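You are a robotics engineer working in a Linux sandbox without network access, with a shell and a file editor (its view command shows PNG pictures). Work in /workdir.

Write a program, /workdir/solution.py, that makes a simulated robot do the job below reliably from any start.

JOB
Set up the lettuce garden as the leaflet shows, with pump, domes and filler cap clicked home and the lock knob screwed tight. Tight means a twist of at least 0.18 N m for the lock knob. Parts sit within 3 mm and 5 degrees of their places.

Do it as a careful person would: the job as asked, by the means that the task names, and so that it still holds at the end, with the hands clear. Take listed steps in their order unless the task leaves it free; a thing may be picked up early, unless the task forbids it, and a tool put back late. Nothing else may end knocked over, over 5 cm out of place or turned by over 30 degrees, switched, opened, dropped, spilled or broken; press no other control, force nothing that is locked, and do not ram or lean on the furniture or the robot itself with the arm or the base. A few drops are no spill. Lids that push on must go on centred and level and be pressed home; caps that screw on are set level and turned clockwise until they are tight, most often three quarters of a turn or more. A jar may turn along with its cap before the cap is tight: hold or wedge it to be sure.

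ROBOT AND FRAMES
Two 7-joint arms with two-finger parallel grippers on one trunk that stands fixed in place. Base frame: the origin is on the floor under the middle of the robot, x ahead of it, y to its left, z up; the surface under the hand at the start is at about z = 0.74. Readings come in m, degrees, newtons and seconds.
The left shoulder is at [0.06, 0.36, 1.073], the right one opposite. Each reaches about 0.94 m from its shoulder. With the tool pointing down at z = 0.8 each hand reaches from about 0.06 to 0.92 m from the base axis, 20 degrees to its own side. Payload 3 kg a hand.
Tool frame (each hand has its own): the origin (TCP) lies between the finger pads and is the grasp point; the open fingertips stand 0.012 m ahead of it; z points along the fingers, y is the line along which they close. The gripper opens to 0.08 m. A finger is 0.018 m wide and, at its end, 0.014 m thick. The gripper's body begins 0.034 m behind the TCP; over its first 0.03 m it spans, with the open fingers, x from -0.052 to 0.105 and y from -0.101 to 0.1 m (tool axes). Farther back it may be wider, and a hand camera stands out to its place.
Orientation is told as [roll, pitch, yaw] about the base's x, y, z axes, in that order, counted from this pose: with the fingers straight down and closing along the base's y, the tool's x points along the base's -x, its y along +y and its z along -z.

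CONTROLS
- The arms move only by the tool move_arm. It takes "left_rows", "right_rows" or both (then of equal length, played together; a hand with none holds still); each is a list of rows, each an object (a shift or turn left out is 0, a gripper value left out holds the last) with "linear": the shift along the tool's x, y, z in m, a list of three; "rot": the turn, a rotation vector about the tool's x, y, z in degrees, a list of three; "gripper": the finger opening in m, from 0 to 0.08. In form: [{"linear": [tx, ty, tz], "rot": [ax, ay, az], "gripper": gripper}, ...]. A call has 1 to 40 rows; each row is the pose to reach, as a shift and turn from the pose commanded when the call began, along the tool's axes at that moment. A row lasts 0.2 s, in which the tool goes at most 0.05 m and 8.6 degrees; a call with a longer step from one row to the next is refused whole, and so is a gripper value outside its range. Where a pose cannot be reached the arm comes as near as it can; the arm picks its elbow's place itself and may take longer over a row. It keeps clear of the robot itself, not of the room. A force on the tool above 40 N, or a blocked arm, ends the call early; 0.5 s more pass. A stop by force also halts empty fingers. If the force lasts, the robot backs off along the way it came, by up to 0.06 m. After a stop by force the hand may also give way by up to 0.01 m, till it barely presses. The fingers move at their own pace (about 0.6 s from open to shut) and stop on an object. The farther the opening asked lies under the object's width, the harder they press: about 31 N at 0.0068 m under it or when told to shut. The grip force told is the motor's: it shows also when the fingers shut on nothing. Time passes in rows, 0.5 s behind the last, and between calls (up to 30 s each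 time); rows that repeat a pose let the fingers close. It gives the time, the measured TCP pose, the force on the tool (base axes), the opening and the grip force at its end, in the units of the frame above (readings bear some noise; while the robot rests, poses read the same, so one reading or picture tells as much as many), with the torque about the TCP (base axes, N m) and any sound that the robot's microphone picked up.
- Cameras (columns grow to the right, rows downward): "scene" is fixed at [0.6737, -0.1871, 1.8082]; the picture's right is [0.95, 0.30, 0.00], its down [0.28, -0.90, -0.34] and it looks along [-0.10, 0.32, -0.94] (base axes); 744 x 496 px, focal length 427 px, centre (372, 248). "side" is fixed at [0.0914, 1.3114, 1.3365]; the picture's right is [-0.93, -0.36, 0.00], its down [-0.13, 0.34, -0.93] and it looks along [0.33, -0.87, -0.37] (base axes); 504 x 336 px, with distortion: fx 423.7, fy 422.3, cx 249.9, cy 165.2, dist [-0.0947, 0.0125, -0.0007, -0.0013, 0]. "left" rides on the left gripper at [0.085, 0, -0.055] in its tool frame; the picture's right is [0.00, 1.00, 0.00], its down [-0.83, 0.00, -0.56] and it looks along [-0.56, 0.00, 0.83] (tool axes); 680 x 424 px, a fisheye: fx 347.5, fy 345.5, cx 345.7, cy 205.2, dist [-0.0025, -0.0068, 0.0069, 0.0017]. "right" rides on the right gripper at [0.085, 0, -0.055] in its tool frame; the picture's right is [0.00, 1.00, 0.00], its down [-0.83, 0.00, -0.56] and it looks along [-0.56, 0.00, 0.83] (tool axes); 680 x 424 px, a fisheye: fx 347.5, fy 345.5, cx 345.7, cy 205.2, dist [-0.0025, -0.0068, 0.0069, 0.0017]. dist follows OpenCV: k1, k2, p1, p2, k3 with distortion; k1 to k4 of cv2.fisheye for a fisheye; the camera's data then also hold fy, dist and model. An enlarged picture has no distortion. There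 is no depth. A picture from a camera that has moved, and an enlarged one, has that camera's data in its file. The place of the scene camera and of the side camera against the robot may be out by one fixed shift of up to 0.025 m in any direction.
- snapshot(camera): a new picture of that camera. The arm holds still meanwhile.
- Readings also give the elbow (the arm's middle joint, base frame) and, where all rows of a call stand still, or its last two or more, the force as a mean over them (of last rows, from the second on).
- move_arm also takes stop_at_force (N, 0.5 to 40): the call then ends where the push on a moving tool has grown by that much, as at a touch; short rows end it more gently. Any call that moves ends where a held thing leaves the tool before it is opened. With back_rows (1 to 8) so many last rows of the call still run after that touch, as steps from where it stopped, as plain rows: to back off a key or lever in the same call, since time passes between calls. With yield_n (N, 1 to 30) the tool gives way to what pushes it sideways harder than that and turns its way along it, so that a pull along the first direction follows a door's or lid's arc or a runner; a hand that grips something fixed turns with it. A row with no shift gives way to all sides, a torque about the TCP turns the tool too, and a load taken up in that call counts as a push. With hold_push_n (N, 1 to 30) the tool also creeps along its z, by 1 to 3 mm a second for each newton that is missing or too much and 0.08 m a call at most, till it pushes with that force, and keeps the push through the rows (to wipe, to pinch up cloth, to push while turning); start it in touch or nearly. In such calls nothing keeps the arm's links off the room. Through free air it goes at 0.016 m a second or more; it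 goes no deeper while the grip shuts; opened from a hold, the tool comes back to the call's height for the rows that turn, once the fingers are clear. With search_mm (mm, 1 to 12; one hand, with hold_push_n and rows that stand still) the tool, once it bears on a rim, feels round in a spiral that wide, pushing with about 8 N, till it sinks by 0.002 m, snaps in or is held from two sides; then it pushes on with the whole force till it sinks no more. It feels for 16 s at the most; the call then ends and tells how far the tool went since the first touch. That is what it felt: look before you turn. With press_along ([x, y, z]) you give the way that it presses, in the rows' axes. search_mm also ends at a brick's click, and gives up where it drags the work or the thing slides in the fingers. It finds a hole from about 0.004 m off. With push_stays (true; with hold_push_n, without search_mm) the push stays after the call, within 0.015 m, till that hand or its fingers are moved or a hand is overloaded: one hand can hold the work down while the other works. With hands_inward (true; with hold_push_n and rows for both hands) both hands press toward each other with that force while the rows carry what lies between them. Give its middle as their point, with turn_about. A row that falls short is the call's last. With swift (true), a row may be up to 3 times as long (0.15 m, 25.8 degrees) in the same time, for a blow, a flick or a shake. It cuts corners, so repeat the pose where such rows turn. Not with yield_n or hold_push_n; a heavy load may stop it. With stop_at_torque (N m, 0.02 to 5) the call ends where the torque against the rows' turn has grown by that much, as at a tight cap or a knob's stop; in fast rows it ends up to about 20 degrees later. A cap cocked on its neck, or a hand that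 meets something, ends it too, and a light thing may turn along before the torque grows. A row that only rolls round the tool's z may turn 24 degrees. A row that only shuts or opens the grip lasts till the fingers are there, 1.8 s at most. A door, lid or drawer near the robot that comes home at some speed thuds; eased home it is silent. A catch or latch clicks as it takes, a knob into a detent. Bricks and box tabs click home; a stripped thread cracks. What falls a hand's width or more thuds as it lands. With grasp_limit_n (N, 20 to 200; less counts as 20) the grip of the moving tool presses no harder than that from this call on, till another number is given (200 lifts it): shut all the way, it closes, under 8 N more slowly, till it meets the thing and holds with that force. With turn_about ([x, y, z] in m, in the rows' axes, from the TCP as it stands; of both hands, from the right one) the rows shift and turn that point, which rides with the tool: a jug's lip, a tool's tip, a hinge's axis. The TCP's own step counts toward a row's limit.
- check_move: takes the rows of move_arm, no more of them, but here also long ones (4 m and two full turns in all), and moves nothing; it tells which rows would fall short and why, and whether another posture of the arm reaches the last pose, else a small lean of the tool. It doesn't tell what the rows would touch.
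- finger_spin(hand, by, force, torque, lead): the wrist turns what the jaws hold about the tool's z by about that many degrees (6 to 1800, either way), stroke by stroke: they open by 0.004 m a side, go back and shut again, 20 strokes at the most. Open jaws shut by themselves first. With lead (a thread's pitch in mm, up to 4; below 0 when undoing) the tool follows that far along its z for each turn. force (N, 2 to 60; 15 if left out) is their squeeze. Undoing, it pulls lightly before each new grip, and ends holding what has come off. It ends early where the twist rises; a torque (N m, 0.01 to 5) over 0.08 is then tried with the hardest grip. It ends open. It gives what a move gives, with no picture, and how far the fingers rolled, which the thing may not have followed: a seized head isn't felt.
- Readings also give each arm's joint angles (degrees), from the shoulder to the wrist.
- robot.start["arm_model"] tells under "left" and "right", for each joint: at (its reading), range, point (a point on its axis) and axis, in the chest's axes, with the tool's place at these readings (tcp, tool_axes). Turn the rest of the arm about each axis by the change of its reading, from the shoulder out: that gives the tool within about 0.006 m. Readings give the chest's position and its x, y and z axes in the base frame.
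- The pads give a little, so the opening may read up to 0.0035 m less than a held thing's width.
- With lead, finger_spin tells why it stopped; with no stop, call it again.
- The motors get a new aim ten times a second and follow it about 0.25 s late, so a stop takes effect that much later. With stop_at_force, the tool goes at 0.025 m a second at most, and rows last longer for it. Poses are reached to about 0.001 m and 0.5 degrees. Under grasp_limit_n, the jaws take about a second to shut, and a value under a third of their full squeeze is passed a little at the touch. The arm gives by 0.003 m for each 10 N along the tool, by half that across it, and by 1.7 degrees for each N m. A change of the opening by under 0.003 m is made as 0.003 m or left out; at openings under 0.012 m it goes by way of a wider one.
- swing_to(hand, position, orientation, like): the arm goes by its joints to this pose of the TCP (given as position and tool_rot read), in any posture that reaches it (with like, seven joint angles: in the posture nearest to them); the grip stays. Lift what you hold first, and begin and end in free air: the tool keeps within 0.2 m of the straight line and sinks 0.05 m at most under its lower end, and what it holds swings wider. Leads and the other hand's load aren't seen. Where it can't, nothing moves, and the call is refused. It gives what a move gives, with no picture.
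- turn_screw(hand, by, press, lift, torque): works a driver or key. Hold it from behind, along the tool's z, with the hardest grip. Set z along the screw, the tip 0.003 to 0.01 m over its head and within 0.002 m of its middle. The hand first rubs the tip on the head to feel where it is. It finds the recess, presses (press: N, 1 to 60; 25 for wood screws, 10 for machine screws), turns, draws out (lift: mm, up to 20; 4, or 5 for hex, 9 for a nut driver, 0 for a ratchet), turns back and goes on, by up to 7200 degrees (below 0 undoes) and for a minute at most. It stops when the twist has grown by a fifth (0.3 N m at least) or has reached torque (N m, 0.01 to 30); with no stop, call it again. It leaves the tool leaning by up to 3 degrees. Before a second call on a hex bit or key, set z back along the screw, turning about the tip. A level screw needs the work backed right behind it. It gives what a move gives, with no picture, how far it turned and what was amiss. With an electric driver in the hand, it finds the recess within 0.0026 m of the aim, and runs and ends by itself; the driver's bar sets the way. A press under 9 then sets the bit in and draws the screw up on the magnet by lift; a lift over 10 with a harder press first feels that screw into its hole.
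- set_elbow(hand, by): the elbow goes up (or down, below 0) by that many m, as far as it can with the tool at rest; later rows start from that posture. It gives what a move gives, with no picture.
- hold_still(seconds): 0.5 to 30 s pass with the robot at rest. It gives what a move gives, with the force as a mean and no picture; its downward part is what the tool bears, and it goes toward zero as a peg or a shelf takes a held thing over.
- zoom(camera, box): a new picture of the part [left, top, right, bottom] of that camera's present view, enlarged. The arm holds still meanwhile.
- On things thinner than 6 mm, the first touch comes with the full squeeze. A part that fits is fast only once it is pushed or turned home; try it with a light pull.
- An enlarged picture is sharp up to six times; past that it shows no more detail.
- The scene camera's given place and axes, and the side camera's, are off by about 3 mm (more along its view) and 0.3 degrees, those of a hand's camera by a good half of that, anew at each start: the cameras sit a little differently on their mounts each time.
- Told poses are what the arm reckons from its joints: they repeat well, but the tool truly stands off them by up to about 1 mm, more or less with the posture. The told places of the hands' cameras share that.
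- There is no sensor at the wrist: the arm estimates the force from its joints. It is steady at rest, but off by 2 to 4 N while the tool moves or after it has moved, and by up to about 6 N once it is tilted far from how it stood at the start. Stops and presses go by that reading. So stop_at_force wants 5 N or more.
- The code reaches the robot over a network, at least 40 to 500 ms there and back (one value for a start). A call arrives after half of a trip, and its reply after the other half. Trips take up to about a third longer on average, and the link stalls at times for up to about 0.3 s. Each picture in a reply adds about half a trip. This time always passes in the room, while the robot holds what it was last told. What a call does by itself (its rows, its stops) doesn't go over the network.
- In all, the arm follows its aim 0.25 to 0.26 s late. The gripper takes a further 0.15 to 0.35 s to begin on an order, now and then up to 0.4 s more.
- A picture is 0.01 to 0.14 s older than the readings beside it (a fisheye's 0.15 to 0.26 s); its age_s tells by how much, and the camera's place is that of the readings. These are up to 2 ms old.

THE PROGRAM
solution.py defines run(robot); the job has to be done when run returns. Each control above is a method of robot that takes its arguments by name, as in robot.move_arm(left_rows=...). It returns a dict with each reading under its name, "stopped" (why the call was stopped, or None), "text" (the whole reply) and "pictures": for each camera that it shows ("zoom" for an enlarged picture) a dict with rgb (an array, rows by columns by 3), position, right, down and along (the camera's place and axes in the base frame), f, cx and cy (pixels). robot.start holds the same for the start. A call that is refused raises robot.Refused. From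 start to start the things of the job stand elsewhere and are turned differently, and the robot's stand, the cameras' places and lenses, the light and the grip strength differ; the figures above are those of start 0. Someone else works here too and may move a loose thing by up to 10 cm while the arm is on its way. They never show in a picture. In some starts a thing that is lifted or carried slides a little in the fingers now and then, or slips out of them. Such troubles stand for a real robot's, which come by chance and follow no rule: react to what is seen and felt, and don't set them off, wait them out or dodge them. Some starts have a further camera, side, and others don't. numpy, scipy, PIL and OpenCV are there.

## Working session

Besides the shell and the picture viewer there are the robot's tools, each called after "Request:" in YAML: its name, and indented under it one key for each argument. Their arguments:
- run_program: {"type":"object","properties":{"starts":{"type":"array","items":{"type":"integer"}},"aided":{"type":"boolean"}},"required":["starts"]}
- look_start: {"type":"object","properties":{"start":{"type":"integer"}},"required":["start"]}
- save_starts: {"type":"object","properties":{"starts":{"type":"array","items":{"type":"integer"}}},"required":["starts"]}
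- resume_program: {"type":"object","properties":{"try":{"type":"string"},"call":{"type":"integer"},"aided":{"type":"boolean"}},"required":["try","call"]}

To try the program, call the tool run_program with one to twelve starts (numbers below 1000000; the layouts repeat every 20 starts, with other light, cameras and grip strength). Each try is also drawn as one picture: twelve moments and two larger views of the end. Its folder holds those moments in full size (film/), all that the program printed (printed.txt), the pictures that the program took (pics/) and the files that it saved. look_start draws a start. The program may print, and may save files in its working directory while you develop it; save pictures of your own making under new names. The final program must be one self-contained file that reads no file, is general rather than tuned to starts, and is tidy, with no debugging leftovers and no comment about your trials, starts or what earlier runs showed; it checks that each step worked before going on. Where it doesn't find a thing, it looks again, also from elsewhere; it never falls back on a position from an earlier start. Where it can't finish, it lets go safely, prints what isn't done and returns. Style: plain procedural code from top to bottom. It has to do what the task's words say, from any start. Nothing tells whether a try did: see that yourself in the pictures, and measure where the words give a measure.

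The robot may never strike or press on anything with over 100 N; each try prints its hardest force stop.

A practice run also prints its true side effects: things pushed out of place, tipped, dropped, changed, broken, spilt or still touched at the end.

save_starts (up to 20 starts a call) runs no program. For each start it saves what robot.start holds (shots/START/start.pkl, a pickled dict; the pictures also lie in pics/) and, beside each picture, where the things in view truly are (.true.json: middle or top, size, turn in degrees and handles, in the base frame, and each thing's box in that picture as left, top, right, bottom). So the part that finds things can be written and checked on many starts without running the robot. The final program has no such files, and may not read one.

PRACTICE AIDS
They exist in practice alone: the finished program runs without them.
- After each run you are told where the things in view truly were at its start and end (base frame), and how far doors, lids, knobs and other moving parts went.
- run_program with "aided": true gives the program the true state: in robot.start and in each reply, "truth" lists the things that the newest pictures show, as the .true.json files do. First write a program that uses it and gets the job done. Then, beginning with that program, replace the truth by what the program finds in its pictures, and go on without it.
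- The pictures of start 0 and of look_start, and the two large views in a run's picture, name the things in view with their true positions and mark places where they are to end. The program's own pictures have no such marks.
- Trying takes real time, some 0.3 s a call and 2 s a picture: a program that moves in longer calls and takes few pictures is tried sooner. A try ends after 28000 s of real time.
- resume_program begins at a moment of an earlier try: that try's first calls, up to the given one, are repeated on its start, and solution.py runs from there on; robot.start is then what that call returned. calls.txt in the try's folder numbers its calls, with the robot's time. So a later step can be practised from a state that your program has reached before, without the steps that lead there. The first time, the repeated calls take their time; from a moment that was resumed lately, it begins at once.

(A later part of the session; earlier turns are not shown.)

```bash
cd /workdir; sed -n 535,625p runs/047_start133/log.txt | cut -c1-260
```

```text
   .614 t=856.2 move_arm {'right_rows': 6} p=[0.6032, -0.1124, 0.9278] r=[0.0, 0.1, 89.9] F=[0.9, 1.5, -0.4] M=[-0.13, 0.0, -0.13] w=0.0355 g=25.2 E=[0.2229, -0.2891, 1.347] J=[23, 18, 2, 116, -1, 45, -65] STOP=None | 
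   .615 t=857.7 swing_to {'hand': 'right', 'position': [0.6350583549399996, 0.042081150783941965, 0.9284764021913795], 'like': [34.94788313486818, 35.272894186646674, 0.0, 88.96357943987641, 0.0, 55.76352637347692, -57.08737306993572], 'orientation': [0.0, 0.0
   .616 t=858.5 move_arm {'right_rows': 1} p=[0.6351, 0.0424, 0.8891] r=[0.1, 0.1, 92.4] F=[-2.7, 3.4, 3.9] M=[-0.29, -0.41, -0.03] w=0.0355 g=24.7 E=[0.278, -0.2149, 1.2688] J=[33, 39, 3, 90, -2, 52, -56] STOP=None | 
#618 v128 c98 hold kept dome 0.73 0.608 [-0.1   0.29  0.21] [0.54 0.4  0.  ] err -
#620 v129 c98 host basket 0.844 [-2.15  1.14  0.81] 0.0181 err -
   .621 t=861.8 move_arm {'right_rows': 1} p=[0.6334, 0.043, 0.8795] r=[0.5, -0.2, 91.9] F=[-1.2, 2.4, 2.5] M=[-0.24, -0.2, 0.1] w=0.0355 g=24.7 E=[0.2797, -0.214, 1.265] J=[33, 39, 3, 90, -2, 51, -56] STOP=None | 
   .622 t=863.5 move_arm {'right_rows': 6, 'stop_at_force': 8} p=[0.6333, 0.0434, 0.8671] r=[0.8, -0.6, 91.9] F=[-2.0, 2.8, 2.5] M=[-0.19, -0.24, -0.05] w=0.0355 g=25.2 E=[0.284, -0.213, 1.2598] J=[32, 40, 3, 90, -2, 50, -56] STOP=None | 
   .623 t=865.2 move_arm {'right_rows': 6, 'stop_at_force': 6} p=[0.6333, 0.0429, 0.863] r=[0.1, -0.5, 91.9] F=[0.0, 1.1, 2.9] M=[-0.08, -0.01, 0.02] w=0.0355 g=24.9 E=[0.284, -0.212, 1.2591] J=[32, 41, 3, 90, -2, 49, -56] STOP=None | 
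#623 v129 c98 entry dome  [ 0.11 -0.24  1.73]
   .624 t=867.4 move_arm {'right_rows': 8, 'hold_push_n': 20} p=[0.6337, 0.0431, 0.8617] r=[0.0, -0.6, 91.8] F=[-5.0, -1.5, 20.3] M=[-0.21, 0.15, -0.03] w=0.0355 g=25.1 E=[0.285, -0.2121, 1.258] J=[32, 41, 3, 90, -2, 49, -56] STOP=None | heard: snap
#624 v129 c98 press dome 20 [ 0.51 -0.04  0.43] heard: snap
   .625 t=869.6 move_arm {'right_rows': 8, 'hold_push_n': 5} p=[0.6334, 0.0429, 0.8617] r=[0.1, -0.6, 91.9] F=[-1.8, 0.4, 6.5] M=[-0.09, 0.03, 0.0] w=0.0355 g=25.3 E=[0.2851, -0.2121, 1.2591] J=[32, 41, 3, 90, -2, 49, -56] STOP=None | 
#625 v129 c98 centred dome [ 0.21 -0.24  0.43]
   .626 t=871.1 move_arm {'right_rows': 1} p=[0.6332, 0.0428, 0.8616] r=[0.1, -0.5, 91.9] F=[-0.6, 1.3, 0.5] M=[-0.05, -0.05, 0.0] w=0.0504 g=0.0 E=[0.2839, -0.2119, 1.259] J=[32, 41, 3, 90, -2, 49, -56] STOP=None | 
#626 v129 c98 let go dome 14.1 13.2
   .627 t=872.5 move_arm {'right_rows': 4} p=[0.6331, 0.0428, 0.8874] r=[0.1, -0.6, 91.8] F=[-1.7, 1.6, -1.6] M=[-0.18, -0.21, -0.17] w=0.0504 g=0.1 E=[0.2779, -0.2171, 1.27] J=[32, 38, 3, 90, -2, 51, -56] STOP=None | 
   .628 t=873.6 move_arm {'right_rows': 1} p=[0.633, 0.0428, 0.8874] r=[0.1, -0.6, 91.9] F=[-1.7, 1.6, -1.7] M=[-0.18, -0.2, -0.17] w=0.0646 g=0.0 E=[0.2779, -0.2171, 1.27] J=[32, 38, 3, 90, -2, 51, -56] STOP=None | 
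   .629 t=875.0 move_arm {'right_rows': 4} p=[0.6331, 0.0424, 0.9187] r=[0.2, -0.5, 91.8] F=[-0.8, 2.6, 1.0] M=[-0.2, -0.04, -0.11] w=0.0646 g=0.1 E=[0.2699, -0.2229, 1.282] J=[32, 36, 4, 90, -2, 54, -56] STOP=None | 
#631 v130 c98 placed dome 0.911 [-0.68  0.3   1.28] 1.74 False err -
#631 v130 c98 way post hand=right yaw=0 lean=0 turn=0 effort=27.6
   .632 t=877.8 move_arm {'right_rows': 5} p=[0.6326, 0.0431, 1.0285] r=[0.1, -0.6, 91.8] F=[-1.2, 2.5, 0.5] M=[-0.17, -0.1, -0.08] w=0.0646 g=0.0 E=[0.249, -0.2372, 1.3091] J=[31, 29, 5, 84, -2, 67, -56] STOP=None | 
   .633 t=880.6 swing_to {'hand': 'right', 'position': [0.6668508698770678, -0.4224683039624846, 1.0279767397522763], 'like': [-5.896462995536743, 12.867575133121498, 0.0, 108.22056595142884, 0.0, 58.91185891544967, -3.094183173618325], 'orientation': [0.00145
   .634 t=881.8 move_arm {'right_rows': 1} p=[0.6666, -0.4223, 1.0085] r=[0.2, -0.2, -2.7] F=[-1.6, -0.5, 0.6] M=[0.11, -0.2, -0.12] w=0.0799 g=0.1 E=[0.2149, -0.375, 1.36] J=[-5, 14, -1, 110, 0, 56, -4] STOP=None | 
#636 v131 c99 sight post 0.851 [-2.73 -2.68  1.47] err -
   .637 t=885.7 move_arm {'right_rows': 4} p=[0.6636, -0.4249, 0.9855] r=[-0.2, 0.2, -3.6] F=[-0.3, 1.0, 1.2] M=[0.06, -0.02, 0.04] w=0.0317 g=0.1 E=[0.2219, -0.376, 1.356] J=[-5, 15, -1, 112, 0, 53, -3] STOP=None | 
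   .638 t=888.2 move_arm {'right_rows': 10, 'stop_at_force': 8} p=[0.6643, -0.4249, 0.9501] r=[0.1, 0.1, -3.9] F=[2.0, 1.4, 4.0] M=[-0.15, 0.2, -0.01] w=0.0317 g=0.0 E=[0.2359, -0.3769, 1.348] J=[-5, 18, -1, 113, 0, 49, -3] STOP=None | 
#640 v132 c99 again post 0.875 0.818 [ 0.16 -0.01 -0.48] [-0.07  0.12  0.  ] err -
   .641 t=891.2 move_arm {'right_rows': 6, 'stop_at_force': 6} p=[0.6648, -0.425, 0.9439] r=[0.1, 0.0, -3.9] F=[2.0, 0.7, 5.1] M=[-0.03, 0.14, -0.04] w=0.0317 g=0.0 E=[0.239, -0.378, 1.346] J=[-5, 19, -1, 113, 0, 48, -3] STOP=None | 
   .642 t=892.4 move_arm {'right_rows': 1, 'grasp_limit_n': 60} p=[0.6648, -0.425, 0.9439] r=[0.1, 0.0, -3.9] F=[1.9, 0.7, 5.0] M=[-0.04, 0.13, -0.04] w=0.0178 g=25.1 E=[0.239, -0.378, 1.346] J=[-5, 19, -1, 113, 0, 48, -3] STOP=None | 
#642 v132 c99 gripped post 0.0178 [ 0.43 -0.1  -0.07]
   .643 t=894.1 move_arm {'right_rows': 6} p=[0.6642, -0.425, 0.9878] r=[0.1, 0.0, -3.9] F=[-0.7, 1.2, -2.1] M=[0.0, -0.11, -0.18] w=0.0178 g=24.5 E=[0.221, -0.3759, 1.357] J=[-5, 15, -1, 111, 0, 54, -2] STOP=None | 
   .644 t=897.2 move_arm {'right_rows': 13} p=[0.665, -0.425, 0.9439] r=[0.1, 0.1, -3.4] F=[-0.3, 1.3, 3.5] M=[-0.11, -0.08, 0.0] w=0.0178 g=24.8 E=[0.2391, -0.378, 1.346] J=[-5, 19, -1, 113, 0, 48, -3] STOP=None | 
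#644 v132 c99 TROUBLE post the post stuck in its holder
   .645 t=898.0 move_arm {'left_rows': 1} p=[0.3809, 0.4199, 1.1302] r=[0.1, 0.0, 0.2] F=[0.1, -0.6, 1.9] M=[0.07, 0.14, 0.22] w=0.0797 g=0.1 E=[-0.091, 0.3341, 1.361] J=[-10, -43, 0, 148, 0, 74, -10] STOP=None | 
   .646 t=899.2 move_arm {'right_rows': 1} p=[0.6649, -0.425, 0.9439] r=[0.1, 0.1, -3.4] F=[-0.3, 1.6, 3.9] M=[-0.14, -0.07, 0.0] w=0.0317 g=0.0 E=[0.2391, -0.378, 1.346] J=[-5, 19, -1, 113, 0, 48, -3] STOP=None | 
   .647 t=902.7 move_arm {'right_rows': 11, 'stop_at_force': 20} p=[0.665, -0.4247, 1.0143] r=[0.1, 0.0, -3.4] F=[1.4, 0.9, -1.0] M=[-0.03, 0.08, -0.2] w=0.0317 g=0.1 E=[0.2131, -0.3752, 1.361] J=[-5, 13, -1, 110, 0, 57, -3] STOP=None | 
   .648 t=904.2 move_arm {'right_rows': 5} p=[0.6643, -0.4247, 1.129] r=[0.1, 0.1, -3.4] F=[-0.1, 2.6, 0.4] M=[-0.22, -0.09, -0.22] w=0.0317 g=0.1 E=[0.1881, -0.3728, 1.373] J=[-5, 9, -1, 99, 0, 72, -3] STOP=None | 
   .649 t=905.6 swing_to {'hand': 'right', 'position': [0.6560647093942636, -0.4251588310491767, 1.1293000606427204], 'like': [-5.775956250617004, 16.61597562579057, 0.0, 88.71862254967269, 0.0, 74.66540182453676, -5.775956250616997], 'orientation': [0.0, 14.0
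   .650 t=906.8 move_arm {'right_rows': 1} p=[0.6561, -0.4251, 1.1286] r=[-0.3, 13.8, 0.0] F=[-1.8, 1.1, 0.3] M=[0.07, -0.28, -0.01] w=0.0797 g=0.0 E=[0.23, -0.3698, 1.352] J=[0, 17, -7, 86, 0, 91, -7] STOP=None | 
   .653 t=909.9 swing_to {'hand': 'right', 'position': [0.5489205290218826, -0.4917713025442409, 1.1286], 'like': [-16.5884535818274, -11.3801456456588, 0.0, 122.89754451103315, 0.0, 68.48260113462567, -46.58845358182741], 'orientation': [3.1805546814635168e-1
   .654 t=910.7 move_arm {'right_rows': 1} p=[0.5489, -0.4914, 1.1064] r=[0.0, -5.1, 30.0] F=[-1.4, 1.3, 2.3] M=[-0.07, -0.11, -0.04] w=0.0797 g=0.1 E=[0.0829, -0.3682, 1.3989] J=[-14, -10, -2, 126, 4, 61, -48] STOP=None | 
#656 v134 c100 seek post 2 0.641 [ 0.65 -0.09 -0.8 ] err -
#656 v134 c100 way post hand=right yaw=0 lean=0 turn=0 effort=27.7
   .657 t=914.9 swing_to {'hand': 'right', 'position': [0.6649377918078756, -0.4252372794768949, 1.106], 'like': [-6.172400077079366, 9.251924528424468, 0.0, 101.44346985520016, 0.0, 69.30460561637538, -3.906986572357268], 'orientation': [-0.004258251772668509
   .658 t=916.5 move_arm {'right_rows': 5} p=[0.6654, -0.4258, 1.009] r=[0.0, -0.1, -2.5] F=[0.4, 1.4, 1.7] M=[-0.12, -0.04, 0.07] w=0.0797 g=0.2 E=[0.214, -0.3801, 1.3598] J=[-9, 14, 3, 110, -1, 56, -3] STOP=None | 
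#660 v135 c101 sight post 0.847 [-1.01  0.07  1.28] err -
   .661 t=920.1 move_arm {'right_rows': 4} p=[0.6641, -0.4255, 0.9841] r=[0.0, -0.1, -3.5] F=[1.2, 1.5, 2.2] M=[-0.17, 0.07, 0.02] w=0.0317 g=0.1 E=[0.2221, -0.3771, 1.356] J=[-6, 15, 0, 112, 0, 53, -3] STOP=None | 
   .662 t=922.5 move_arm {'right_rows': 9, 'stop_at_force': 8} p=[0.6633, -0.425, 0.9501] r=[0.0, -0.1, -3.5] F=[-0.6, 0.2, 4.0] M=[-0.01, 0.0, -0.01] w=0.0317 g=0.0 E=[0.235, -0.379, 1.3479] J=[-6, 18, 0, 113, 0, 49, -3] STOP=None | 
#664 v136 c101 again post 0.84 0.819 [ 0.18  0.07 -0.5 ] [-0.12  0.04 -0.04] err -
   .665 t=925.4 move_arm {'right_rows': 6, 'stop_at_force': 6} p=[0.6643, -0.4244, 0.9441] r=[0.0, -0.1, -3.5] F=[-0.3, -0.7, 4.6] M=[0.02, -0.07, 0.05] w=0.0317 g=0.0 E=[0.2381, -0.379, 1.346] J=[-6, 18, 0, 113, 0, 48, -3] STOP=None | 
   .666 t=926.6 move_arm {'right_rows': 1, 'grasp_limit_n': 60} p=[0.6643, -0.4243, 0.9442] r=[-0.3, 0.3, -3.5] F=[-0.4, -0.6, 4.3] M=[0.03, -0.05, 0.03] w=0.0178 g=24.9 E=[0.2381, -0.379, 1.346] J=[-6, 19, 0, 113, 0, 48, -2] STOP=None | 
#666 v136 c101 gripped post 0.0178 [ 0.06 -0.66  0.15]
   .667 t=928.4 move_arm {'right_rows': 6} p=[0.6645, -0.425, 0.9881] r=[-0.4, 0.3, -3.5] F=[-0.4, -0.1, -1.3] M=[0.04, 0.0, -0.15] w=0.0178 g=24.8 E=[0.2209, -0.3768, 1.3561] J=[-6, 15, 0, 111, 0, 54, -2] STOP=None | 
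   .668 t=931.7 move_arm {'right_rows': 14} p=[0.6646, -0.4249, 0.9443] r=[0.0, 0.0, -3.5] F=[-1.1, 1.5, 2.2] M=[-0.15, -0.17, 0.04] w=0.0178 g=24.9 E=[0.238, -0.3793, 1.346] J=[-6, 19, 0, 113, 0, 48, -3] STOP=None | 
#668 v136 c101 TROUBLE post the post stuck in its holder
   .669 t=932.5 move_arm {'left_rows': 1} p=[0.3809, 0.4199, 1.1302] r=[0.1, 0.1, 0.2] F=[-1.8, -0.4, 1.2] M=[-0.15, 0.0, 0.04] w=0.0797 g=0.0 E=[-0.0909, 0.3341, 1.361] J=[-10, -43, 0, 148, 0, 74, -10] STOP=None | 
   .670 t=933.6 move_arm {'right_rows': 1} p=[0.6645, -0.4249, 0.9443] r=[0.0, 0.0, -3.5] F=[-0.8, 1.3, 2.2] M=[-0.12, -0.18, 0.04] w=0.0317 g=0.0 E=[0.238, -0.3793, 1.346] J=[-6, 19, 0, 113, 0, 48, -3] STOP=None | 
   .671 t=937.1 move_arm {'right_rows': 11, 'stop_at_force': 20} p=[0.6641, -0.4252, 1.0143] r=[0.0, -0.1, -3.5] F=[-0.4, 0.6, 0.1] M=[-0.03, -0.09, -0.15] w=0.0317 g=0.1 E=[0.2119, -0.376, 1.3621] J=[-6, 13, 0, 110, 0, 57, -3] STOP=None | 
   .672 t=938.7 move_arm {'right_rows': 5} p=[0.6634, -0.4258, 1.1295] r=[0.0, -0.1, -3.5] F=[-2.0, 0.7, 0.4] M=[-0.08, -0.19, -0.18] w=0.0317 g=0.0 E=[0.187, -0.3739, 1.374] J=[-6, 8, 0, 99, 0, 72, -3] STOP=None | 
   .673 t=939.9 swing_to {'hand': 'right', 'position': [0.6558851978579034, -0.42511588526947003, 1.1293000606427204], 'like': [-5.773779879178569, 16.57970446360951, 0.0, 88.77054057660544, 0.0, 74.64975495978506, -5.773779879178576], 'orientation': [0.0, 14.
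   .674 t=941.4 move_arm {'right_rows': 1} p=[0.656, -0.4254, 1.1289] r=[0.2, 14.4, 0.2] F=[-1.6, 2.5, 2.1] M=[-0.16, -0.23, 0.1] w=0.0797 g=0.0 E=[0.2331, -0.371, 1.35] J=[-1, 17, -6, 85, 0, 92, -7] STOP=None | 
   .677 t=944.4 swing_to {'hand': 'right', 'position': [0.5487410174855224, -0.49172835676453425, 1.1289], 'like': [-16.58962479726588, -11.420874205276064, 0.0, 122.89583422652738, 0.0, 68.5250399787487, -46.58962479726587], 'orientation': [3.1805546814635168
   .678 t=945.2 move_arm {'right_rows': 1} p=[0.5491, -0.4922, 1.1058] r=[0.0, -5.0, 29.9] F=[0.6, 1.8, 1.7] M=[0.0, -0.04, -0.04] w=0.0797 g=0.1 E=[0.083, -0.3691, 1.3989] J=[-14, -10, -2, 126, 4, 61, -48] STOP=None | 
#680 v138 c103 seek post 2 0.652 [ 1.43  0.18 -0.84] err -
#680 v138 c103 way post hand=right yaw=0 lean=0 turn=0 effort=27.7
   .681 t=949.6 swing_to {'hand': 'right', 'position': [0.6655379293942424, -0.424926167792035, 1.1056], 'like': [-6.1373237582829185, 9.364178481567123, 0.0, 101.35196952306086, 0.0, 69.28385199537203, -3.4289315446287967], 'orientation': [-0.0039584399791240
   .682 t=951.2 move_arm {'right_rows': 5} p=[0.6659, -0.4246, 1.0082] r=[0.0, -0.2, -3.0] F=[-0.5, 1.2, 1.9] M=[-0.06, -0.16, -0.07] w=0.0797 g=0.0 E=[0.2141, -0.38, 1.3599] J=[-9, 14, 3, 110, -1, 56, -2] STOP=None | 
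#684 v139 c103 sight post 0.85 [-0.71  0.07  1.26] err -
   .685 t=954.3 move_arm {'right_rows': 4} p=[0.6651, -0.425, 0.9846] r=[0.0, -0.2, -4.0] F=[-0.8, 1.9, 2.0] M=[-0.2, -0.02, -0.06] w=0.0319 g=0.1 E=[0.2218, -0.3809, 1.3561] J=[-9, 15, 3, 112, -1, 53, -2] STOP=None | 
   .686 t=956.9 move_arm {'right_rows': 9, 'stop_at_force': 8} p=[0.6643, -0.4248, 0.9498] r=[0.0, 0.3, -4.0] F=[-1.7, 1.1, 1.1] M=[0.03, -0.13, 0.01] w=0.0319 g=0.1 E=[0.2362, -0.379, 1.347] J=[-6, 18, 0, 113, 0, 49, -2] STOP=None | 
#688 v140 c103 again post 0.842 0.828 [ 0.14  0.06 -0.3 ] [ 0.05  0.01 -0.05] err -
   .689 t=959.8 move_arm {'right_rows': 6, 'stop_at_force': 6} p=[0.6653, -0.4244, 0.9442] r=[0.0, 0.3, -3.5] F=[-1.1, 1.2, 1.2] M=[-0.06, -0.13, 0.02] w=0.0319 g=0.1 E=[0.2389, -0.379, 1.3449] J=[-6, 19, 0, 113, 0, 49, -3] STOP=None | 
   .690 t=961.0 move_arm {'right_rows': 1, 'grasp_limit_n': 60} p=[0.6653, -0.4243, 0.9443] r=[-0.3, -0.1, -3.5] F=[-0.6, 0.8, 0.8] M=[0.02, -0.16, 0.0] w=0.0178 g=25.2 E=[0.2378, -0.3789, 1.3459] J=[-6, 19, 0, 113, 0, 48, -2] STOP=None | 
#690 v140 c103 gripped post 0.0178 [ 0.28 -0.32  0.14]
   .691 t=962.7 move_arm {'right_rows': 6} p=[0.6653, -0.4251, 0.9882] r=[-0.3, -0.1, -3.5] F=[-0.7, 1.5, -2.1] M=[-0.05, -0.05, -0.21] w=0.0178 g=25.6 E=[0.2211, -0.3771, 1.3559] J=[-6, 15, 0, 111, 0, 54, -2] STOP=None | 
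   .692 t=964.3 move_arm {'right_rows': 5} p=[0.6643, -0.425, 1.0895] r=[-0.3, -0.1, -3.5] F=[-0.9, 0.0, -1.0] M=[0.05, -0.14, -0.14] w=0.0178 g=25.3 E=[0.1929, -0.3738, 1.371] J=[-6, 10, 0, 104, 0, 67, -2] STOP=None | 
   .693 t=967.2 swing_to {'hand': 'right', 'position': [0.5695723985719132, 0.08774148270446214, 1.0891937232275788], 'like': [41.291824785600376, 22.946604848745864, 0.0, 84.3758331791216, 0.0, 72.67756197213255, 39.25622614135167], 'orientation': [0.0, 0.0, 
   .694 t=969.3 move_arm {'right_rows': 4} p=[0.5696, 0.0896, 1.0493] r=[-0.1, -0.4, 2.3] F=[-1.7, 0.8, 0.4] M=[0.03, -0.27, 0.03] w=0.0178 g=25.2 E=[0.214, -0.2261, 1.328] J=[40, 24, 1, 89, -1, 67, 40] STOP=None | 
#696 v141 c104 hold kept post 0.658 0.656 [ 0.08  0.18 -0.  ] [-0.06  0.04  0.02] err -
#700 v143 c104 guide deck 0.899 [ 0.62 -0.96  0.18] err -
#700 v143 c104 host base 0.767 [-0.4  -0.68 -0.01] 0.0445 err -
   .701 t=974.2 move_arm {'right_rows': 1} p=[0.5693, 0.0856, 1.0392] r=[0.0, 0.3, 2.4] F=[-1.2, 0.6, 1.1] M=[0.09, -0.1, 0.01] w=0.0178 g=24.7 E=[0.2159, -0.2269, 1.3268] J=[40, 24, 1, 90, 0, 66, 39] STOP=None | 
   .702 t=976.0 move_arm {'right_rows': 6, 'stop_at_force': 8} p=[0.5692, 0.0859, 1.0266] r=[0.3, -0.1, 2.4] F=[-0.9, 2.3, 0.6] M=[-0.13, -0.18, 0.15] w=0.0178 g=24.8 E=[0.2172, -0.2261, 1.3258] J=[40, 25, 1, 91, 0, 64, 39] STOP=None | 
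   .703 t=978.1 move_arm {'right_rows': 8, 'stop_at_force': 6} p=[0.5687, 0.0861, 1.0183] r=[-0.2, -0.3, 2.4] F=[0.0, 1.5, 2.7] M=[-0.06, 0.12, 0.09] w=0.0178 g=25.2 E=[0.218, -0.2239, 1.3249] J=[40, 25, 1, 92, -1, 63, 40] STOP=None | 
#703 v143 c104 entry post  [-0.58  0.22 54.11]
   .704 t=982.7 move_arm {'right_rows': 20, 'stop_at_force': 8} p=[0.5699, 0.0858, 0.9654] r=[-0.2, -0.2, 2.7] F=[0.2, 1.0, 2.2] M=[-0.02, 0.04, 0.06] w=0.0178 g=24.9 E=[0.229, -0.216, 1.3119] J=[40, 28, 2, 95, -1, 57, 39] STOP=None | 
#704 v143 c104 slide post  [0.6192, -0.0793, 1.2102]
   .705 t=984.8 move_arm {'right_rows': 8, 'hold_push_n': 10} p=[0.5701, 0.0863, 0.9653] r=[-0.3, -0.1, 2.7] F=[-1.0, 0.1, 9.3] M=[-0.17, 0.19, 0.05] w=0.0178 g=25.3 E=[0.2291, -0.215, 1.3121] J=[40, 28, 2, 94, -1, 57, 39] STOP=None | 
#705 v143 c104 press post 10 [0.8192, 0.4207, 1.1102] 
   .706 t=986.4 move_arm {'right_rows': 1} p=[0.57, 0.0863, 0.9654] r=[-0.3, -0.2, 2.8] F=[0.4, 0.9, 2.7] M=[-0.05, 0.04, 0.05] w=0.0317 g=0.0 E=[0.2291, -0.215, 1.3121] J=[40, 28, 2, 95, -1, 57, 39] STOP=None | 
#706 v143 c104 let go post 13.7 93.2
```

```bash
cd /workdir; cat src/h_work.py
```

```text
# ---------------------------------------------------------------- handling

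def look_at(hand, kind, pose):
    return look(hand, carry(pose, HULLS[kind]), 0.01)


def standing_leeway(kind, shift, tilt):
    return [shift, shift, shift, tilt, tilt, 1 if LOOKS[kind].period else 0.01]


def square_up(view, pose, others):
    """The post looks much the same at neighbouring yaws, so each of them is fitted in turn."""
    starts = [home_in(view, SHAPES["post"], pose @ offset(yaw=yaw), 1.2 * MM, np.eye(3), pose[:3, 3], 0, others)
              for yaw in range(-21, 22, 3)]
    return best(fit([view], SHAPES["post"], start, [1, 1, 1, 0.05, 0.05, 0.7], others, FINE) for start in starts)


def pick(thing, way):
    """Looks at a part from above and again from between the fingers, grips it and lifts it off."""
    hand, kind, how = way.hand, thing.kind, HANDLING[thing.kind]

    def grip(height):
        return raised(grip_pose(kind, thing.pose, way.yaw, way.lean), height)

    park(HANDS[hand == "left"])
    travel(hand, grip(0.12 if kind in LARGE else 0.065))
    views = [look_at(hand, kind, thing.pose)]
    found = sighting(views[0], kind, thing.pose, 2.5 * MM, hiding(thing))
    if kind == "post":
        found = square_up(views[0], found.pose, hiding(thing) + holder(kind, found.pose))
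    note("sight", kind, found.quality, (found.pose - thing.pose)[:3, 3] / MM, err(kind, found.pose))
    confirm(thing, found)
    thing.pose, thing.sure = found.pose, False
    go(hand, grip(0.04), pace=0.02, gripper=how.width + GAPE)
    go(hand, grip(0.006), pace=0.005, stop_at_force=8)
    views.append(look_at(hand, kind, thing.pose))
    others = hiding(thing) + holder(kind, thing.pose)
    found = fit(views, SHAPES[kind], thing.pose, standing_leeway(kind, 1.5, 0.05), others)
    close = fit(views[1:], SHAPES[kind], found.pose, standing_leeway(kind, 0.3, 0.05), others, FINE)
    note("again", kind, close.quality, found.quality, (found.pose - thing.pose)[:3, 3] / MM, (close.pose - found.pose)[:3, 3] / MM, err(kind, found.pose))
    confirm(thing, close)
    thing.pose = found.pose
    move(hand, grip(0), pace=0.002, stop_at_force=6)
    astray = carry(inv(tool(hand)), grip(0)[:3, 3])
    set_fingers(hand, 0, grasp_limit_n=how.squeeze)
    hold = frame(astray * [1, 0, 1]) @ inv(grip_pose(kind, np.eye(4), way.yaw, way.lean))
    load = NS(thing=thing, hand=hand, hold=hold, opening=how.width - MM, turn=way.turn, origin=thing.pose, misses=0)
    note("gripped", kind, opening(hand), astray / MM)
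    if norm(astray) > 4 * MM or not is_held(load):
        raise Trouble(f"the {kind} was not gripped")
    state.load, thing.sure, unladen = load, True, borne(hand)
    if not LOOKS[kind].foot:
        state.vacant.append(middle_of(kind, thing.pose) - UP * (FLOORS.get(kind, TRAY) - TRAY))
    go(hand, raised(tool(hand), (LOOKS[kind].foot + 12) * MM), pace=0.012)
    if kind == "post" and borne(hand) > unladen + 5:
        go(hand, grip(0), pace=0.004)
        state.load, thing.sure = None, False
        raise Trouble("the post stuck in its holder")


def measure_hold(load):
    """Measures how the load lies in the fingers, where it may have slid or swung."""
    kind, how = load.thing.kind, HANDLING[load.thing.kind]
    view = look_at(load.hand, kind, tool(load.hand) @ load.hold)
    shape = SHAPES[kind]
    twist = 2 if kind == "pump" else 0.3 if how.flat else 0.01
    lever = norm(HULLS[kind] - how.grip, axis=1).max()
    roll, tilt = (0.01, 0.01) if kind == "knob" else (0.3, np.degrees(2 * MM / lever))
    kept = fit([view], shape, view.tool @ load.hold, [0.3, 0.3, 0.3, roll, tilt / 5, twist], (), FINE, view.tool)
    starts = [home_in(view, shape, view.tool @ frame([0, 0, 0.003], spin([0, 3 * k * tilt, 0])) @ load.hold, 2 * MM,
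                      view.tool[:3, [0, 2, 1]].T, view.tool[:3, 3], tilt) for k in range(-2, 3)]
    slid = best(fit([view], shape, start, [1, 0.3, 1, roll, tilt, twist], (), FINE, view.tool) for start in starts)
    found = slid if slid.quality > kept.quality + 0.12 else kept
    note("hold", "SLID" if found is slid else "kept", kind, kept.quality, slid.quality, (change := inv(view.tool) @ found.pose @ inv(load.hold))[:3, 3] / MM, Rotation.from_matrix(change[:3, :3]).as_rotvec(degrees=True), err(kind, found.pose))
    if not is_held(load):
        raise Trouble(f"the {kind} has left the fingers")
    load.hold = inv(view.tool) @ found.pose
    return found.quality


def nominal(thing):
    """The pose of a part of the garden, level and at the height that its seat gives it."""
    height = TABLE if thing.kind == "base" else nominal(thing.host)[2, 3] + thing.seat[2, 3]
    return upright([*thing.pose[:2, 3], height], heading(thing.pose[:, 0]))


def pin_down(hand, base):
    """Measures the bare base from three sides, one of which may be dazzled.

    A fit may take one edge of the rim for the other, so both are tried.
    """
    views, leeway = views_of(hand, base), [2, 2, 0.15, 0.03, 0.03, 1]
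    found = sighting(views[0], "base", nominal(base), 2 * MM, hiding(base))
    found = fit(views, SHAPES["base"], found.pose, leeway, hiding(base))
    for _ in range(2):
        found = best(fit(views, SHAPES["base"], start, leeway, hiding(base), FINE) for start in around(found.pose, RIM))
    note("pinned", "base", found.quality, found.merit, (found.pose - nominal(base))[:3, 3] / MM, err("base", found.pose))
    confirm(base, NS(quality=min(found.merit, 2 * found.quality)))
    relocate(base, found.pose)


def measure_host(load, host, point):
    """Measures the part that is to take the load, most closely round a point. The deck is a guide to the base."""
    kind, shape, deck = host.kind, SHAPES[host.kind], the("deck")
    radii = [0.035] if kind not in LARGE else [0.11] if load.thing is deck else [0.11, 0.035]
    views = [look(load.hand, point, radius) for radius in radii]
    held = [(SHAPES[load.thing.kind], tool(load.hand) @ load.hold)]
    if kind == "base" and in_garden(deck):
        found = sighting(views[0], "deck", nominal(deck), 2 * MM, hiding(deck, load.thing) + held)
        note("guide", "deck", found.quality, (found.pose - nominal(deck))[:3, 3] / MM, err("deck", found.pose))
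        confirm(deck, found)
        relocate(deck, found.pose)
    others = hiding(host, load.thing) + held
    pose, tilt = (host.pose, 1.5) if kind == "hood" else (nominal(host), 0.3 if kind == "post" else 0.03)
    leeway = [2, 2, 0.15, tilt, tilt, 1 if LOOKS[kind].period else 0.01]

    def bettered(found, starts, reaches):
        other = best(fit(views, shape, start, leeway, others, reaches, frame(point)) for start in starts)
        return other if other.quality > found.quality + 0.1 else found

    found = fit(views, shape, pose, leeway, others, FINE if landmark().kind == "base" else WIDE, frame(point))
    if kind != "base":
        found = bettered(found, [home_in(views[0], shape, pose, 2 * MM, np.eye(3), point, kind in LARGE, others)], WIDE)
    if kind != "base" and found.quality < 0.65:
        note("weak", kind, found.quality, (found.pose - nominal(host))[:3, 3] / MM)
        found = bettered(found, around(pose, 3) + around(pose, 6), WIDE)
        found = bettered(found, around(found.pose, 1.2), FINE)
    note("host", kind, found.quality, (found.pose - nominal(host))[:3, 3] / MM, angle_between(found.pose[:3, 2], UP), err(kind, found.pose))
    confirm(host, found)
    relocate(host, found.pose)


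def line_up(load, host, seat):
    """Hovers by the place, measures the load and its host, and gives the tool pose that seats the load.

    A host that was hard to make out is looked at from higher up.
    """
    kind, how = load.thing.kind, HANDLING[load.thing.kind]

    def seated():
        place = host.pose @ seat @ offset(yaw=load.turn)
        return upright(place[:3, 3], heading(place[:, 0])) @ inv(load.hold)

    hover = within_reach(load.hand, raised(seated(), how.entry + 0.025 + 0.01 * min(host.doubts, 3)))
    if how.peek:
        x, y, height = np.array(how.peek) * MM
        shifts = [(host.pose @ seat)[:3, 3] - carry(seated(), [x, side * y, 0.03]) for side in (1, -1)]
        asides = [frame(shift * [1, 1, 0] + UP * height) @ seated() for shift in shifts]
        hover = within_reach(load.hand, min(asides, key=lambda pose: overreach(load.hand, pose)))
    park(HANDS[load.hand == "left"])
    travel(load.hand, hover)
    if measure_hold(load) < 0.3:
        raise Trouble(f"the {kind} lies askew in the fingers")
    measure_host(load, host, (host.pose @ seat)[:3, 3] + UP * how.entry * (kind != "hood"))
    return seated()


def press(hand, force, shift=(0, 0, 0), **options):
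    down, aside = (np.array([-UP, shift]) @ tool(hand)[:3, :3]).tolist()
    command("move_arm", **{hand + "_rows": [{"linear": aside}] * 8}, hold_push_n=force, press_along=down, **options)


def tip_in(load, goal):
    """Lowers the deck into the tank by one corner and levels it against the end wall, then against the side wall."""
    hand, corner = load.hand, load.hold @ frame(SHAPES["deck"][0].high * MM) @ offset(z=-6)

    def tipped(x, y, z, roll=DECK_ROLL, pitch=DECK_PITCH):
        return goal @ corner @ offset(x, y, z) @ frame(turn=spin([roll, pitch, 0])) @ inv(corner)

    def sink(pose, **options):
        move(hand, pose, **options)
        note("tipped", (tool(hand) - pose)[:3, 3] / MM)
        if tool(hand)[2, 3] > pose[2, 3] + 1.8 * MM:
            raise Trouble("the deck caught on the rim")

    go(hand, tipped(-2, -2.5, 20), pace=0.02)
    go(hand, tipped(-2, -2.5, 9), pace=0.004, stop_at_force=8)
    sink(tipped(-2, -2.5, 1.5), pace=0.0015, stop_at_force=6)
    go(hand, tipped(1.5, -2.5, 1.5), pace=0.001)
    sink(tipped(1.2, -2.5, 1.5, pitch=0), pace=0.001, stop_at_force=15)
    go(hand, tipped(0.8, 2, 1.5, pitch=0), pace=0.001)
    move(hand, tipped(0.8, 1.4, 0.5, roll=0, pitch=0), pace=0.001, stop_at_force=15)
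    note("levelled", (tool(hand) - tipped(0.8, 1.4, 0.5, 0, 0))[:3, 3] / MM)
    press(hand, HANDLING["deck"].push)
    measure_hold(load)
    lying = tool(hand) @ load.hold
    note("lying", (lying - goal @ load.hold)[:3, 3] / MM, angle_between(lying[:3, 2], UP))
    if angle_between(lying[:3, 2], UP) > 1.5 or abs((lying - goal @ load.hold)[2, 3]) > 2.5 * MM:
        raise Trouble("the deck did not come to rest on its seat")


def insert(load, host, goal):
    """Feels the load into its place and presses it home. A basket that the press has dragged aside is slid back."""
    hand, kind, how = load.hand, load.thing.kind, HANDLING[load.thing.kind]

    def left():
        return tool(hand)[2, 3] - goal[2, 3]

    go(hand, raised(goal, how.entry + 0.015), pace=0.02)
    go(hand, raised(goal, how.entry + 0.003), pace=0.004, stop_at_force=8)
    state.heard = ""
    stopped = move(hand, raised(goal, max(how.entry - 0.006, how.short)), pace=0.0015, stop_at_force=6)
    note("entry", kind, "STOPPED" if stopped else "", (tool(hand) - goal)[:3, 3] / MM)
    if stopped and is_held(load) and left() > how.entry - 0.0015 and kind not in ("dome", "knob"):
        press(hand, max(how.push, 8), search_mm=4)
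        note("search", kind, (tool(hand) - goal)[:3, 3] / MM)
        shift = frame((tool(hand) - goal)[:3, 3] * [1, 1, 0])
        goal = shift @ goal
        relocate(host, shift @ host.pose)
    if left() > how.short + 0.002 and how.entry > 0.012:
        move(hand, raised(goal, how.short + 0.001), pace=0.003, stop_at_force=8)
        note("slide", kind, "STOPPED" if state.reading["stopped"] else "", (tool(hand) - goal)[:3, 3] / MM)
    for force in (how.push, 30) if how.clicks else (how.push,):
        if force and is_held(load) and left() < how.short + max(how.entry / 2, 0.01):
            press(hand, force)
            note("press", kind, force, (tool(hand) - goal)[:3, 3] / MM, state.heard)
        if "snap" in state.heard:
            break
    if how.clicks and "snap" not in state.heard:
        raise Trouble(f"the {kind} did not click home")
    if not how.clicks and not -6 * MM < left() - how.short < max(how.slack, how.entry / 6):
        raise Trouble(f"the {kind} did not come to rest on its seat")
    if kind == "dome":
        press(hand, 5, shift=(goal - tool(hand))[:3, 3] * [1, 1, 0])
        note("centred", kind, (tool(hand) - goal)[:3, 3] / MM)


def screw_down(hand):
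    """Turns the knob until a fresh grip gets it no farther; one that binds early is taken off again."""
    start, rolled, stops = tool(hand), 0, 0
    for _ in range(8):
        reply = command("finger_spin", hand=hand, by=1440, force=20, torque=KNOB_TWIST, lead=1.0)
        rolled += reply["fingers rolled"]
        stops = stops + 1 if "twist" in (reply["stopped"] or "") else 0
        note("spin", rolled, tool(hand)[:3, 3], reply["stopped"])
        if stops > 1 and reply["fingers rolled"] < 45:
            break
        if tool(hand)[2, 3] > start[2, 3] + MM:
            set_fingers(hand, HANDLING["knob"].width + GAPE)
            move(hand, raised(start, -KNOB_TRAVEL * MM / 2), pace=0.002, stop_at_force=6)
    else:
        raise Impasse("the knob did not come tight")
    if rolled < 1400:
        command("finger_spin", hand=hand, by=-rolled - 400, force=30, lead=-1.0)
        raise Trouble("the knob bound before it was down")


def let_go(load):
    """Opens the fingers as wide as the neighbours allow, since a part may cling to a finger that stays close."""
    hand, points = load.hand, obstacles(load.thing)
    *wide, narrow = HANDLING[load.thing.kind].width + GAPE * np.array([1, 0.75, 0.5])
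    set_fingers(hand, next((width for width in wide if room(fingers(width), tool(hand), points) > 2), narrow))
    note("let go", load.thing.kind, (opening(hand) - HANDLING[load.thing.kind].width) / MM, room(fingers(opening(hand)), tool(hand), points))


def draw_away(hand):
    """Lifts the fingers off a part, and opens them further as soon as they are above its neighbours."""
    go(hand, raised(tool(hand), 0.028), pace=0.02)
    set_fingers(hand, min(0.08, opening(hand) + GAPE))
    go(hand, raised(tool(hand), 0.032), pace=0.02)


def settled(views, thing):
    """The best fit to a part in or above its place, and whether one that gives no click stands proud of its seat."""
    kind, how, shape, others, fits = thing.kind, HANDLING[thing.kind], SHAPES[thing.kind], hiding(thing), []
    leeway = standing_leeway(kind, 1, 1.5 if kind in LARGE else 0.2)
    for height in [0] if how.clicks else np.arange(0, min(how.entry, 0.02), 0.004):
        pose = raised(thing.pose, height)
        for start in (pose, home_in(views[-1], shape, pose, 1.2 * MM, np.eye(3), pose[:3, 3], kind in LARGE, others)):
            found = fit(views, shape, start, leeway, others)
            found.proud = not how.clicks and (middle_of(kind, found.pose) - middle_of(kind, thing.pose))[2] > how.slack
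            fits.append(found)
    return max(fits, key=lambda each: each.quality - 0.1 * each.proud)


def inspect(hand, thing):
    """Draws the hand away from a part that it has let go, and checks that the part has stayed all the way down."""
    kind, bar = thing.kind, 0.45 if thing.kind in LARGE else 0.2
    views = [] if HANDLING[kind].clicks else [look_at(hand, kind, thing.pose)]
    draw_away(hand)
    found = settled([*views, look_at(hand, kind, thing.pose)], thing)
    note("placed", kind, found.quality, (found.pose - thing.pose)[:3, 3] / MM, angle_between(found.pose[:3, 2], UP), found.proud, err(kind, thing.pose))
    if found.proud or found.quality < bar + 0.05:
        found = settled(views_of(hand, thing), thing)
        note("REPLACED", kind, found.quality, (found.pose - thing.pose)[:3, 3] / MM, angle_between(found.pose[:3, 2], UP), found.proud, err(kind, thing.pose))
    if found.proud or found.quality < bar:
        thing.host, thing.pose, thing.sure = None, found.pose, found.quality >= bar
        raise Trouble(f"the {kind} does not sit in its place")
    if kind in LARGE:
        relocate(thing, found.pose)


def place(load, host, seat):
    """Seats the load and lets it go. A look shows that it is home, or the twist that the knob is."""
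    hand, thing, kind = load.hand, load.thing, load.thing.kind
    goal = line_up(load, host, seat)
    if kind == "deck":
        tip_in(load, goal)
    else:
        insert(load, host, goal)
    if kind == "knob":
        screw_down(hand)
    else:
        let_go(load)
    state.load, thing.host, thing.seat = None, host, seat
    thing.pose = host.pose @ seat @ frame(turn=spin([HOOD_SAG * (kind == "hood"), 0, 0]))
    if kind == "knob":
        draw_away(hand)
    else:
        inspect(hand, thing)
    return thing


def put_down(load, spot):
    """Stands the load on the table or in its holder, and lets it go."""
    hand, kind = load.hand, load.thing.kind
    park(HANDS[hand == "left"])
    travel(hand, raised(spot @ inv(load.hold), 0.02 + LOOKS[kind].foot * MM))
    measure_hold(load)
    goal = upright(spot[:3, 3], heading(spot[:, 0])) @ inv(load.hold)
    go(hand, raised(goal, 0.01 + LOOKS[kind].foot * MM), pace=0.01)
    move(hand, raised(goal, -0.005), pace=0.002, stop_at_force=6)
    if LOOKS[kind].foot and tool(hand)[2, 3] > goal[2, 3] + 0.005:
        press(hand, 8, search_mm=4)
    set_fingers(hand, HANDLING[kind].width + GAPE)
    state.load, load.thing.pose = None, spot
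    draw_away(hand)


def fetch(thing, way):
    note("way", thing.kind, way)
    if way.hand not in state.mount:
        calibrate(way.hand)
    if landmark().kind == "base":
        pin_down(way.hand, landmark())
    pick(thing, way)


def pass_on(thing, goal):
    """Stands a part on a vacant spot from which it gets to its place in one more move, or else in two."""
    spots = [upright(spot) for spot in sorted(state.vacant, key=lambda each: abs(each[1] - goal[1, 3]))
             if not any(covers(other, spot, LOOKS[thing.kind].radius + 5) for other in state.things)]
    handy = [spot for spot in spots if best_way(thing, spot, goal)]
    onward = (spot for spot in spots if any(best_way(thing, spot, other, PASSING_LEANS) for other in handy))
    for spot in chain(handy, onward):
        way = best_way(thing, thing.pose, spot, PASSING_LEANS)
        if way:
            fetch(thing, way)
            return put_down(state.load, spot @ offset(yaw=way.turn))
    raise Impasse(f"the hands cannot bring the {thing.kind} to its place")


def take(kind, goal):
    """Picks up the part of this kind that is easiest to bring to the goal pose."""
    loose = [thing for thing in state.things if thing.kind == kind and not in_garden(thing)]
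    loose = [thing for thing in loose if apart(thing.pose, goal) < 0.01] or loose
    for _ in range(3):
        ways = [(thing, way) for thing in loose for way in [best_way(thing, thing.pose, goal)] if way]
        if ways:
            return fetch(*min(ways, key=lambda each: each[1].effort))
        pass_on(min(loose, key=lambda thing: apart(thing.pose, goal)), goal)
    raise Trouble(f"no hand reaches both the {kind} and its place")


# ---------------------------------------------------------------- the job

def lower_back(load):
    """Lowers a load that has slipped and hangs by its tip to where it stood, until it touches."""
    hand, gripped = load.hand, load.origin @ inv(load.hold)
    if apart(tool(hand), gripped) > 3 * MM:
        load.opening, load.hold = opening(hand), frame([0, 0, DANGLE]) @ load.hold
        travel(hand, raised(gripped, DANGLE + (LOOKS[load.thing.kind].foot + 12) * MM))
    move(hand, gripped, pace=0.004, stop_at_force=5)


def back_off():
    """Draws the hands up and away from the work, and notes a load that has been lost."""
    load = state.load
    if load and not is_held(load):
        if opening(load.hand) > 1.5 * MM and state.reading[load.hand + "_grip_force"] > 10:
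            lower_back(load)
        lost = tool(load.hand) @ load.hold
        load.thing.pose = upright([*lost[:2, 3], FLOORS.get(load.thing.kind, TRAY)], heading(lost[:, 0]))
        load.thing.sure, state.load = False, None
    for hand in HANDS:
        if not carrying(hand):
            set_fingers(hand, min(0.08, opening(hand) + GAPE))
        if tool(hand)[2, 3] < PARKING[hand][2] - 0.01:
            move(hand, raised(tool(hand), 0.07), pace=0.008, stop_at_force=20)


def recover():
    back_off()
    if state.load:
        state.load.misses += 1
        if state.load.misses > 2 or landmark().kind == "base":
            state.load.thing.sure = False
            put_down(state.load, state.load.origin)
    while doubted := [thing for thing in state.things if not thing.sure]:
        seek(doubted[0])


def install(kind, host, seat):
    """Brings a part of this kind into its seat on the host, with a fresh look after whatever goes wrong."""
    for attempt in range(ATTEMPTS):
        try:
            if attempt:
                recover()
            if lacking():
                survey()
            if not state.load:
                take(kind, raised(host.pose @ seat, HANDLING[kind].short))
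            thing = place(state.load, host, seat)
            state.done.append(kind)
            return thing
        except Trouble as trouble:
            print(f"At the {kind}: {trouble}.")
            note("TROUBLE", kind, trouble)
    raise Impasse(f"the {kind} could not be set in its place")


def assemble():
    base = the("base")
    install("pump", base, offset(z=5))
    deck = install("deck", base, offset(z=85))
    install("cap", deck, offset(*CAP_HOLE, -7))
    install("gauge", deck, offset(*GAUGE_HOLE, -55))
    baskets = [install("basket", deck, offset(*hole, -40)) for hole in BASKET_HOLES]
    for basket in baskets:
        install("plug", basket, offset(z=4))
    for basket in baskets:
        install("dome", basket, offset(z=52))
    post = install("post", base, offset(*SOCKET, 25))
    hood = install("hood", post, offset(z=200))
    install("knob", hood, offset(z=19 + KNOB_TRAVEL))


def leave():
    """Puts back what is still held and takes both hands clear."""
    back_off()
    if state.load:
        put_down(state.load, state.load.origin)
    for hand in HANDS:
        park(hand)


def run(robot):
    state.robot, state.reading = robot, robot.start
    try:
        for hand in HANDS:
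            park(hand)
        survey()
        assemble()
        print("The lettuce garden is set up.")
    except (Trouble, Impasse) as trouble:
        undone = [kind for kind in HANDLING if state.done.count(kind) < COUNTS.get(kind, 1)]
        print(f"Stopped: {trouble}. Not done: {', '.join(undone)}.")
    try:
        leave()
    except Trouble as trouble:
        print(f"The hands could not be taken clear: {trouble}.")
```

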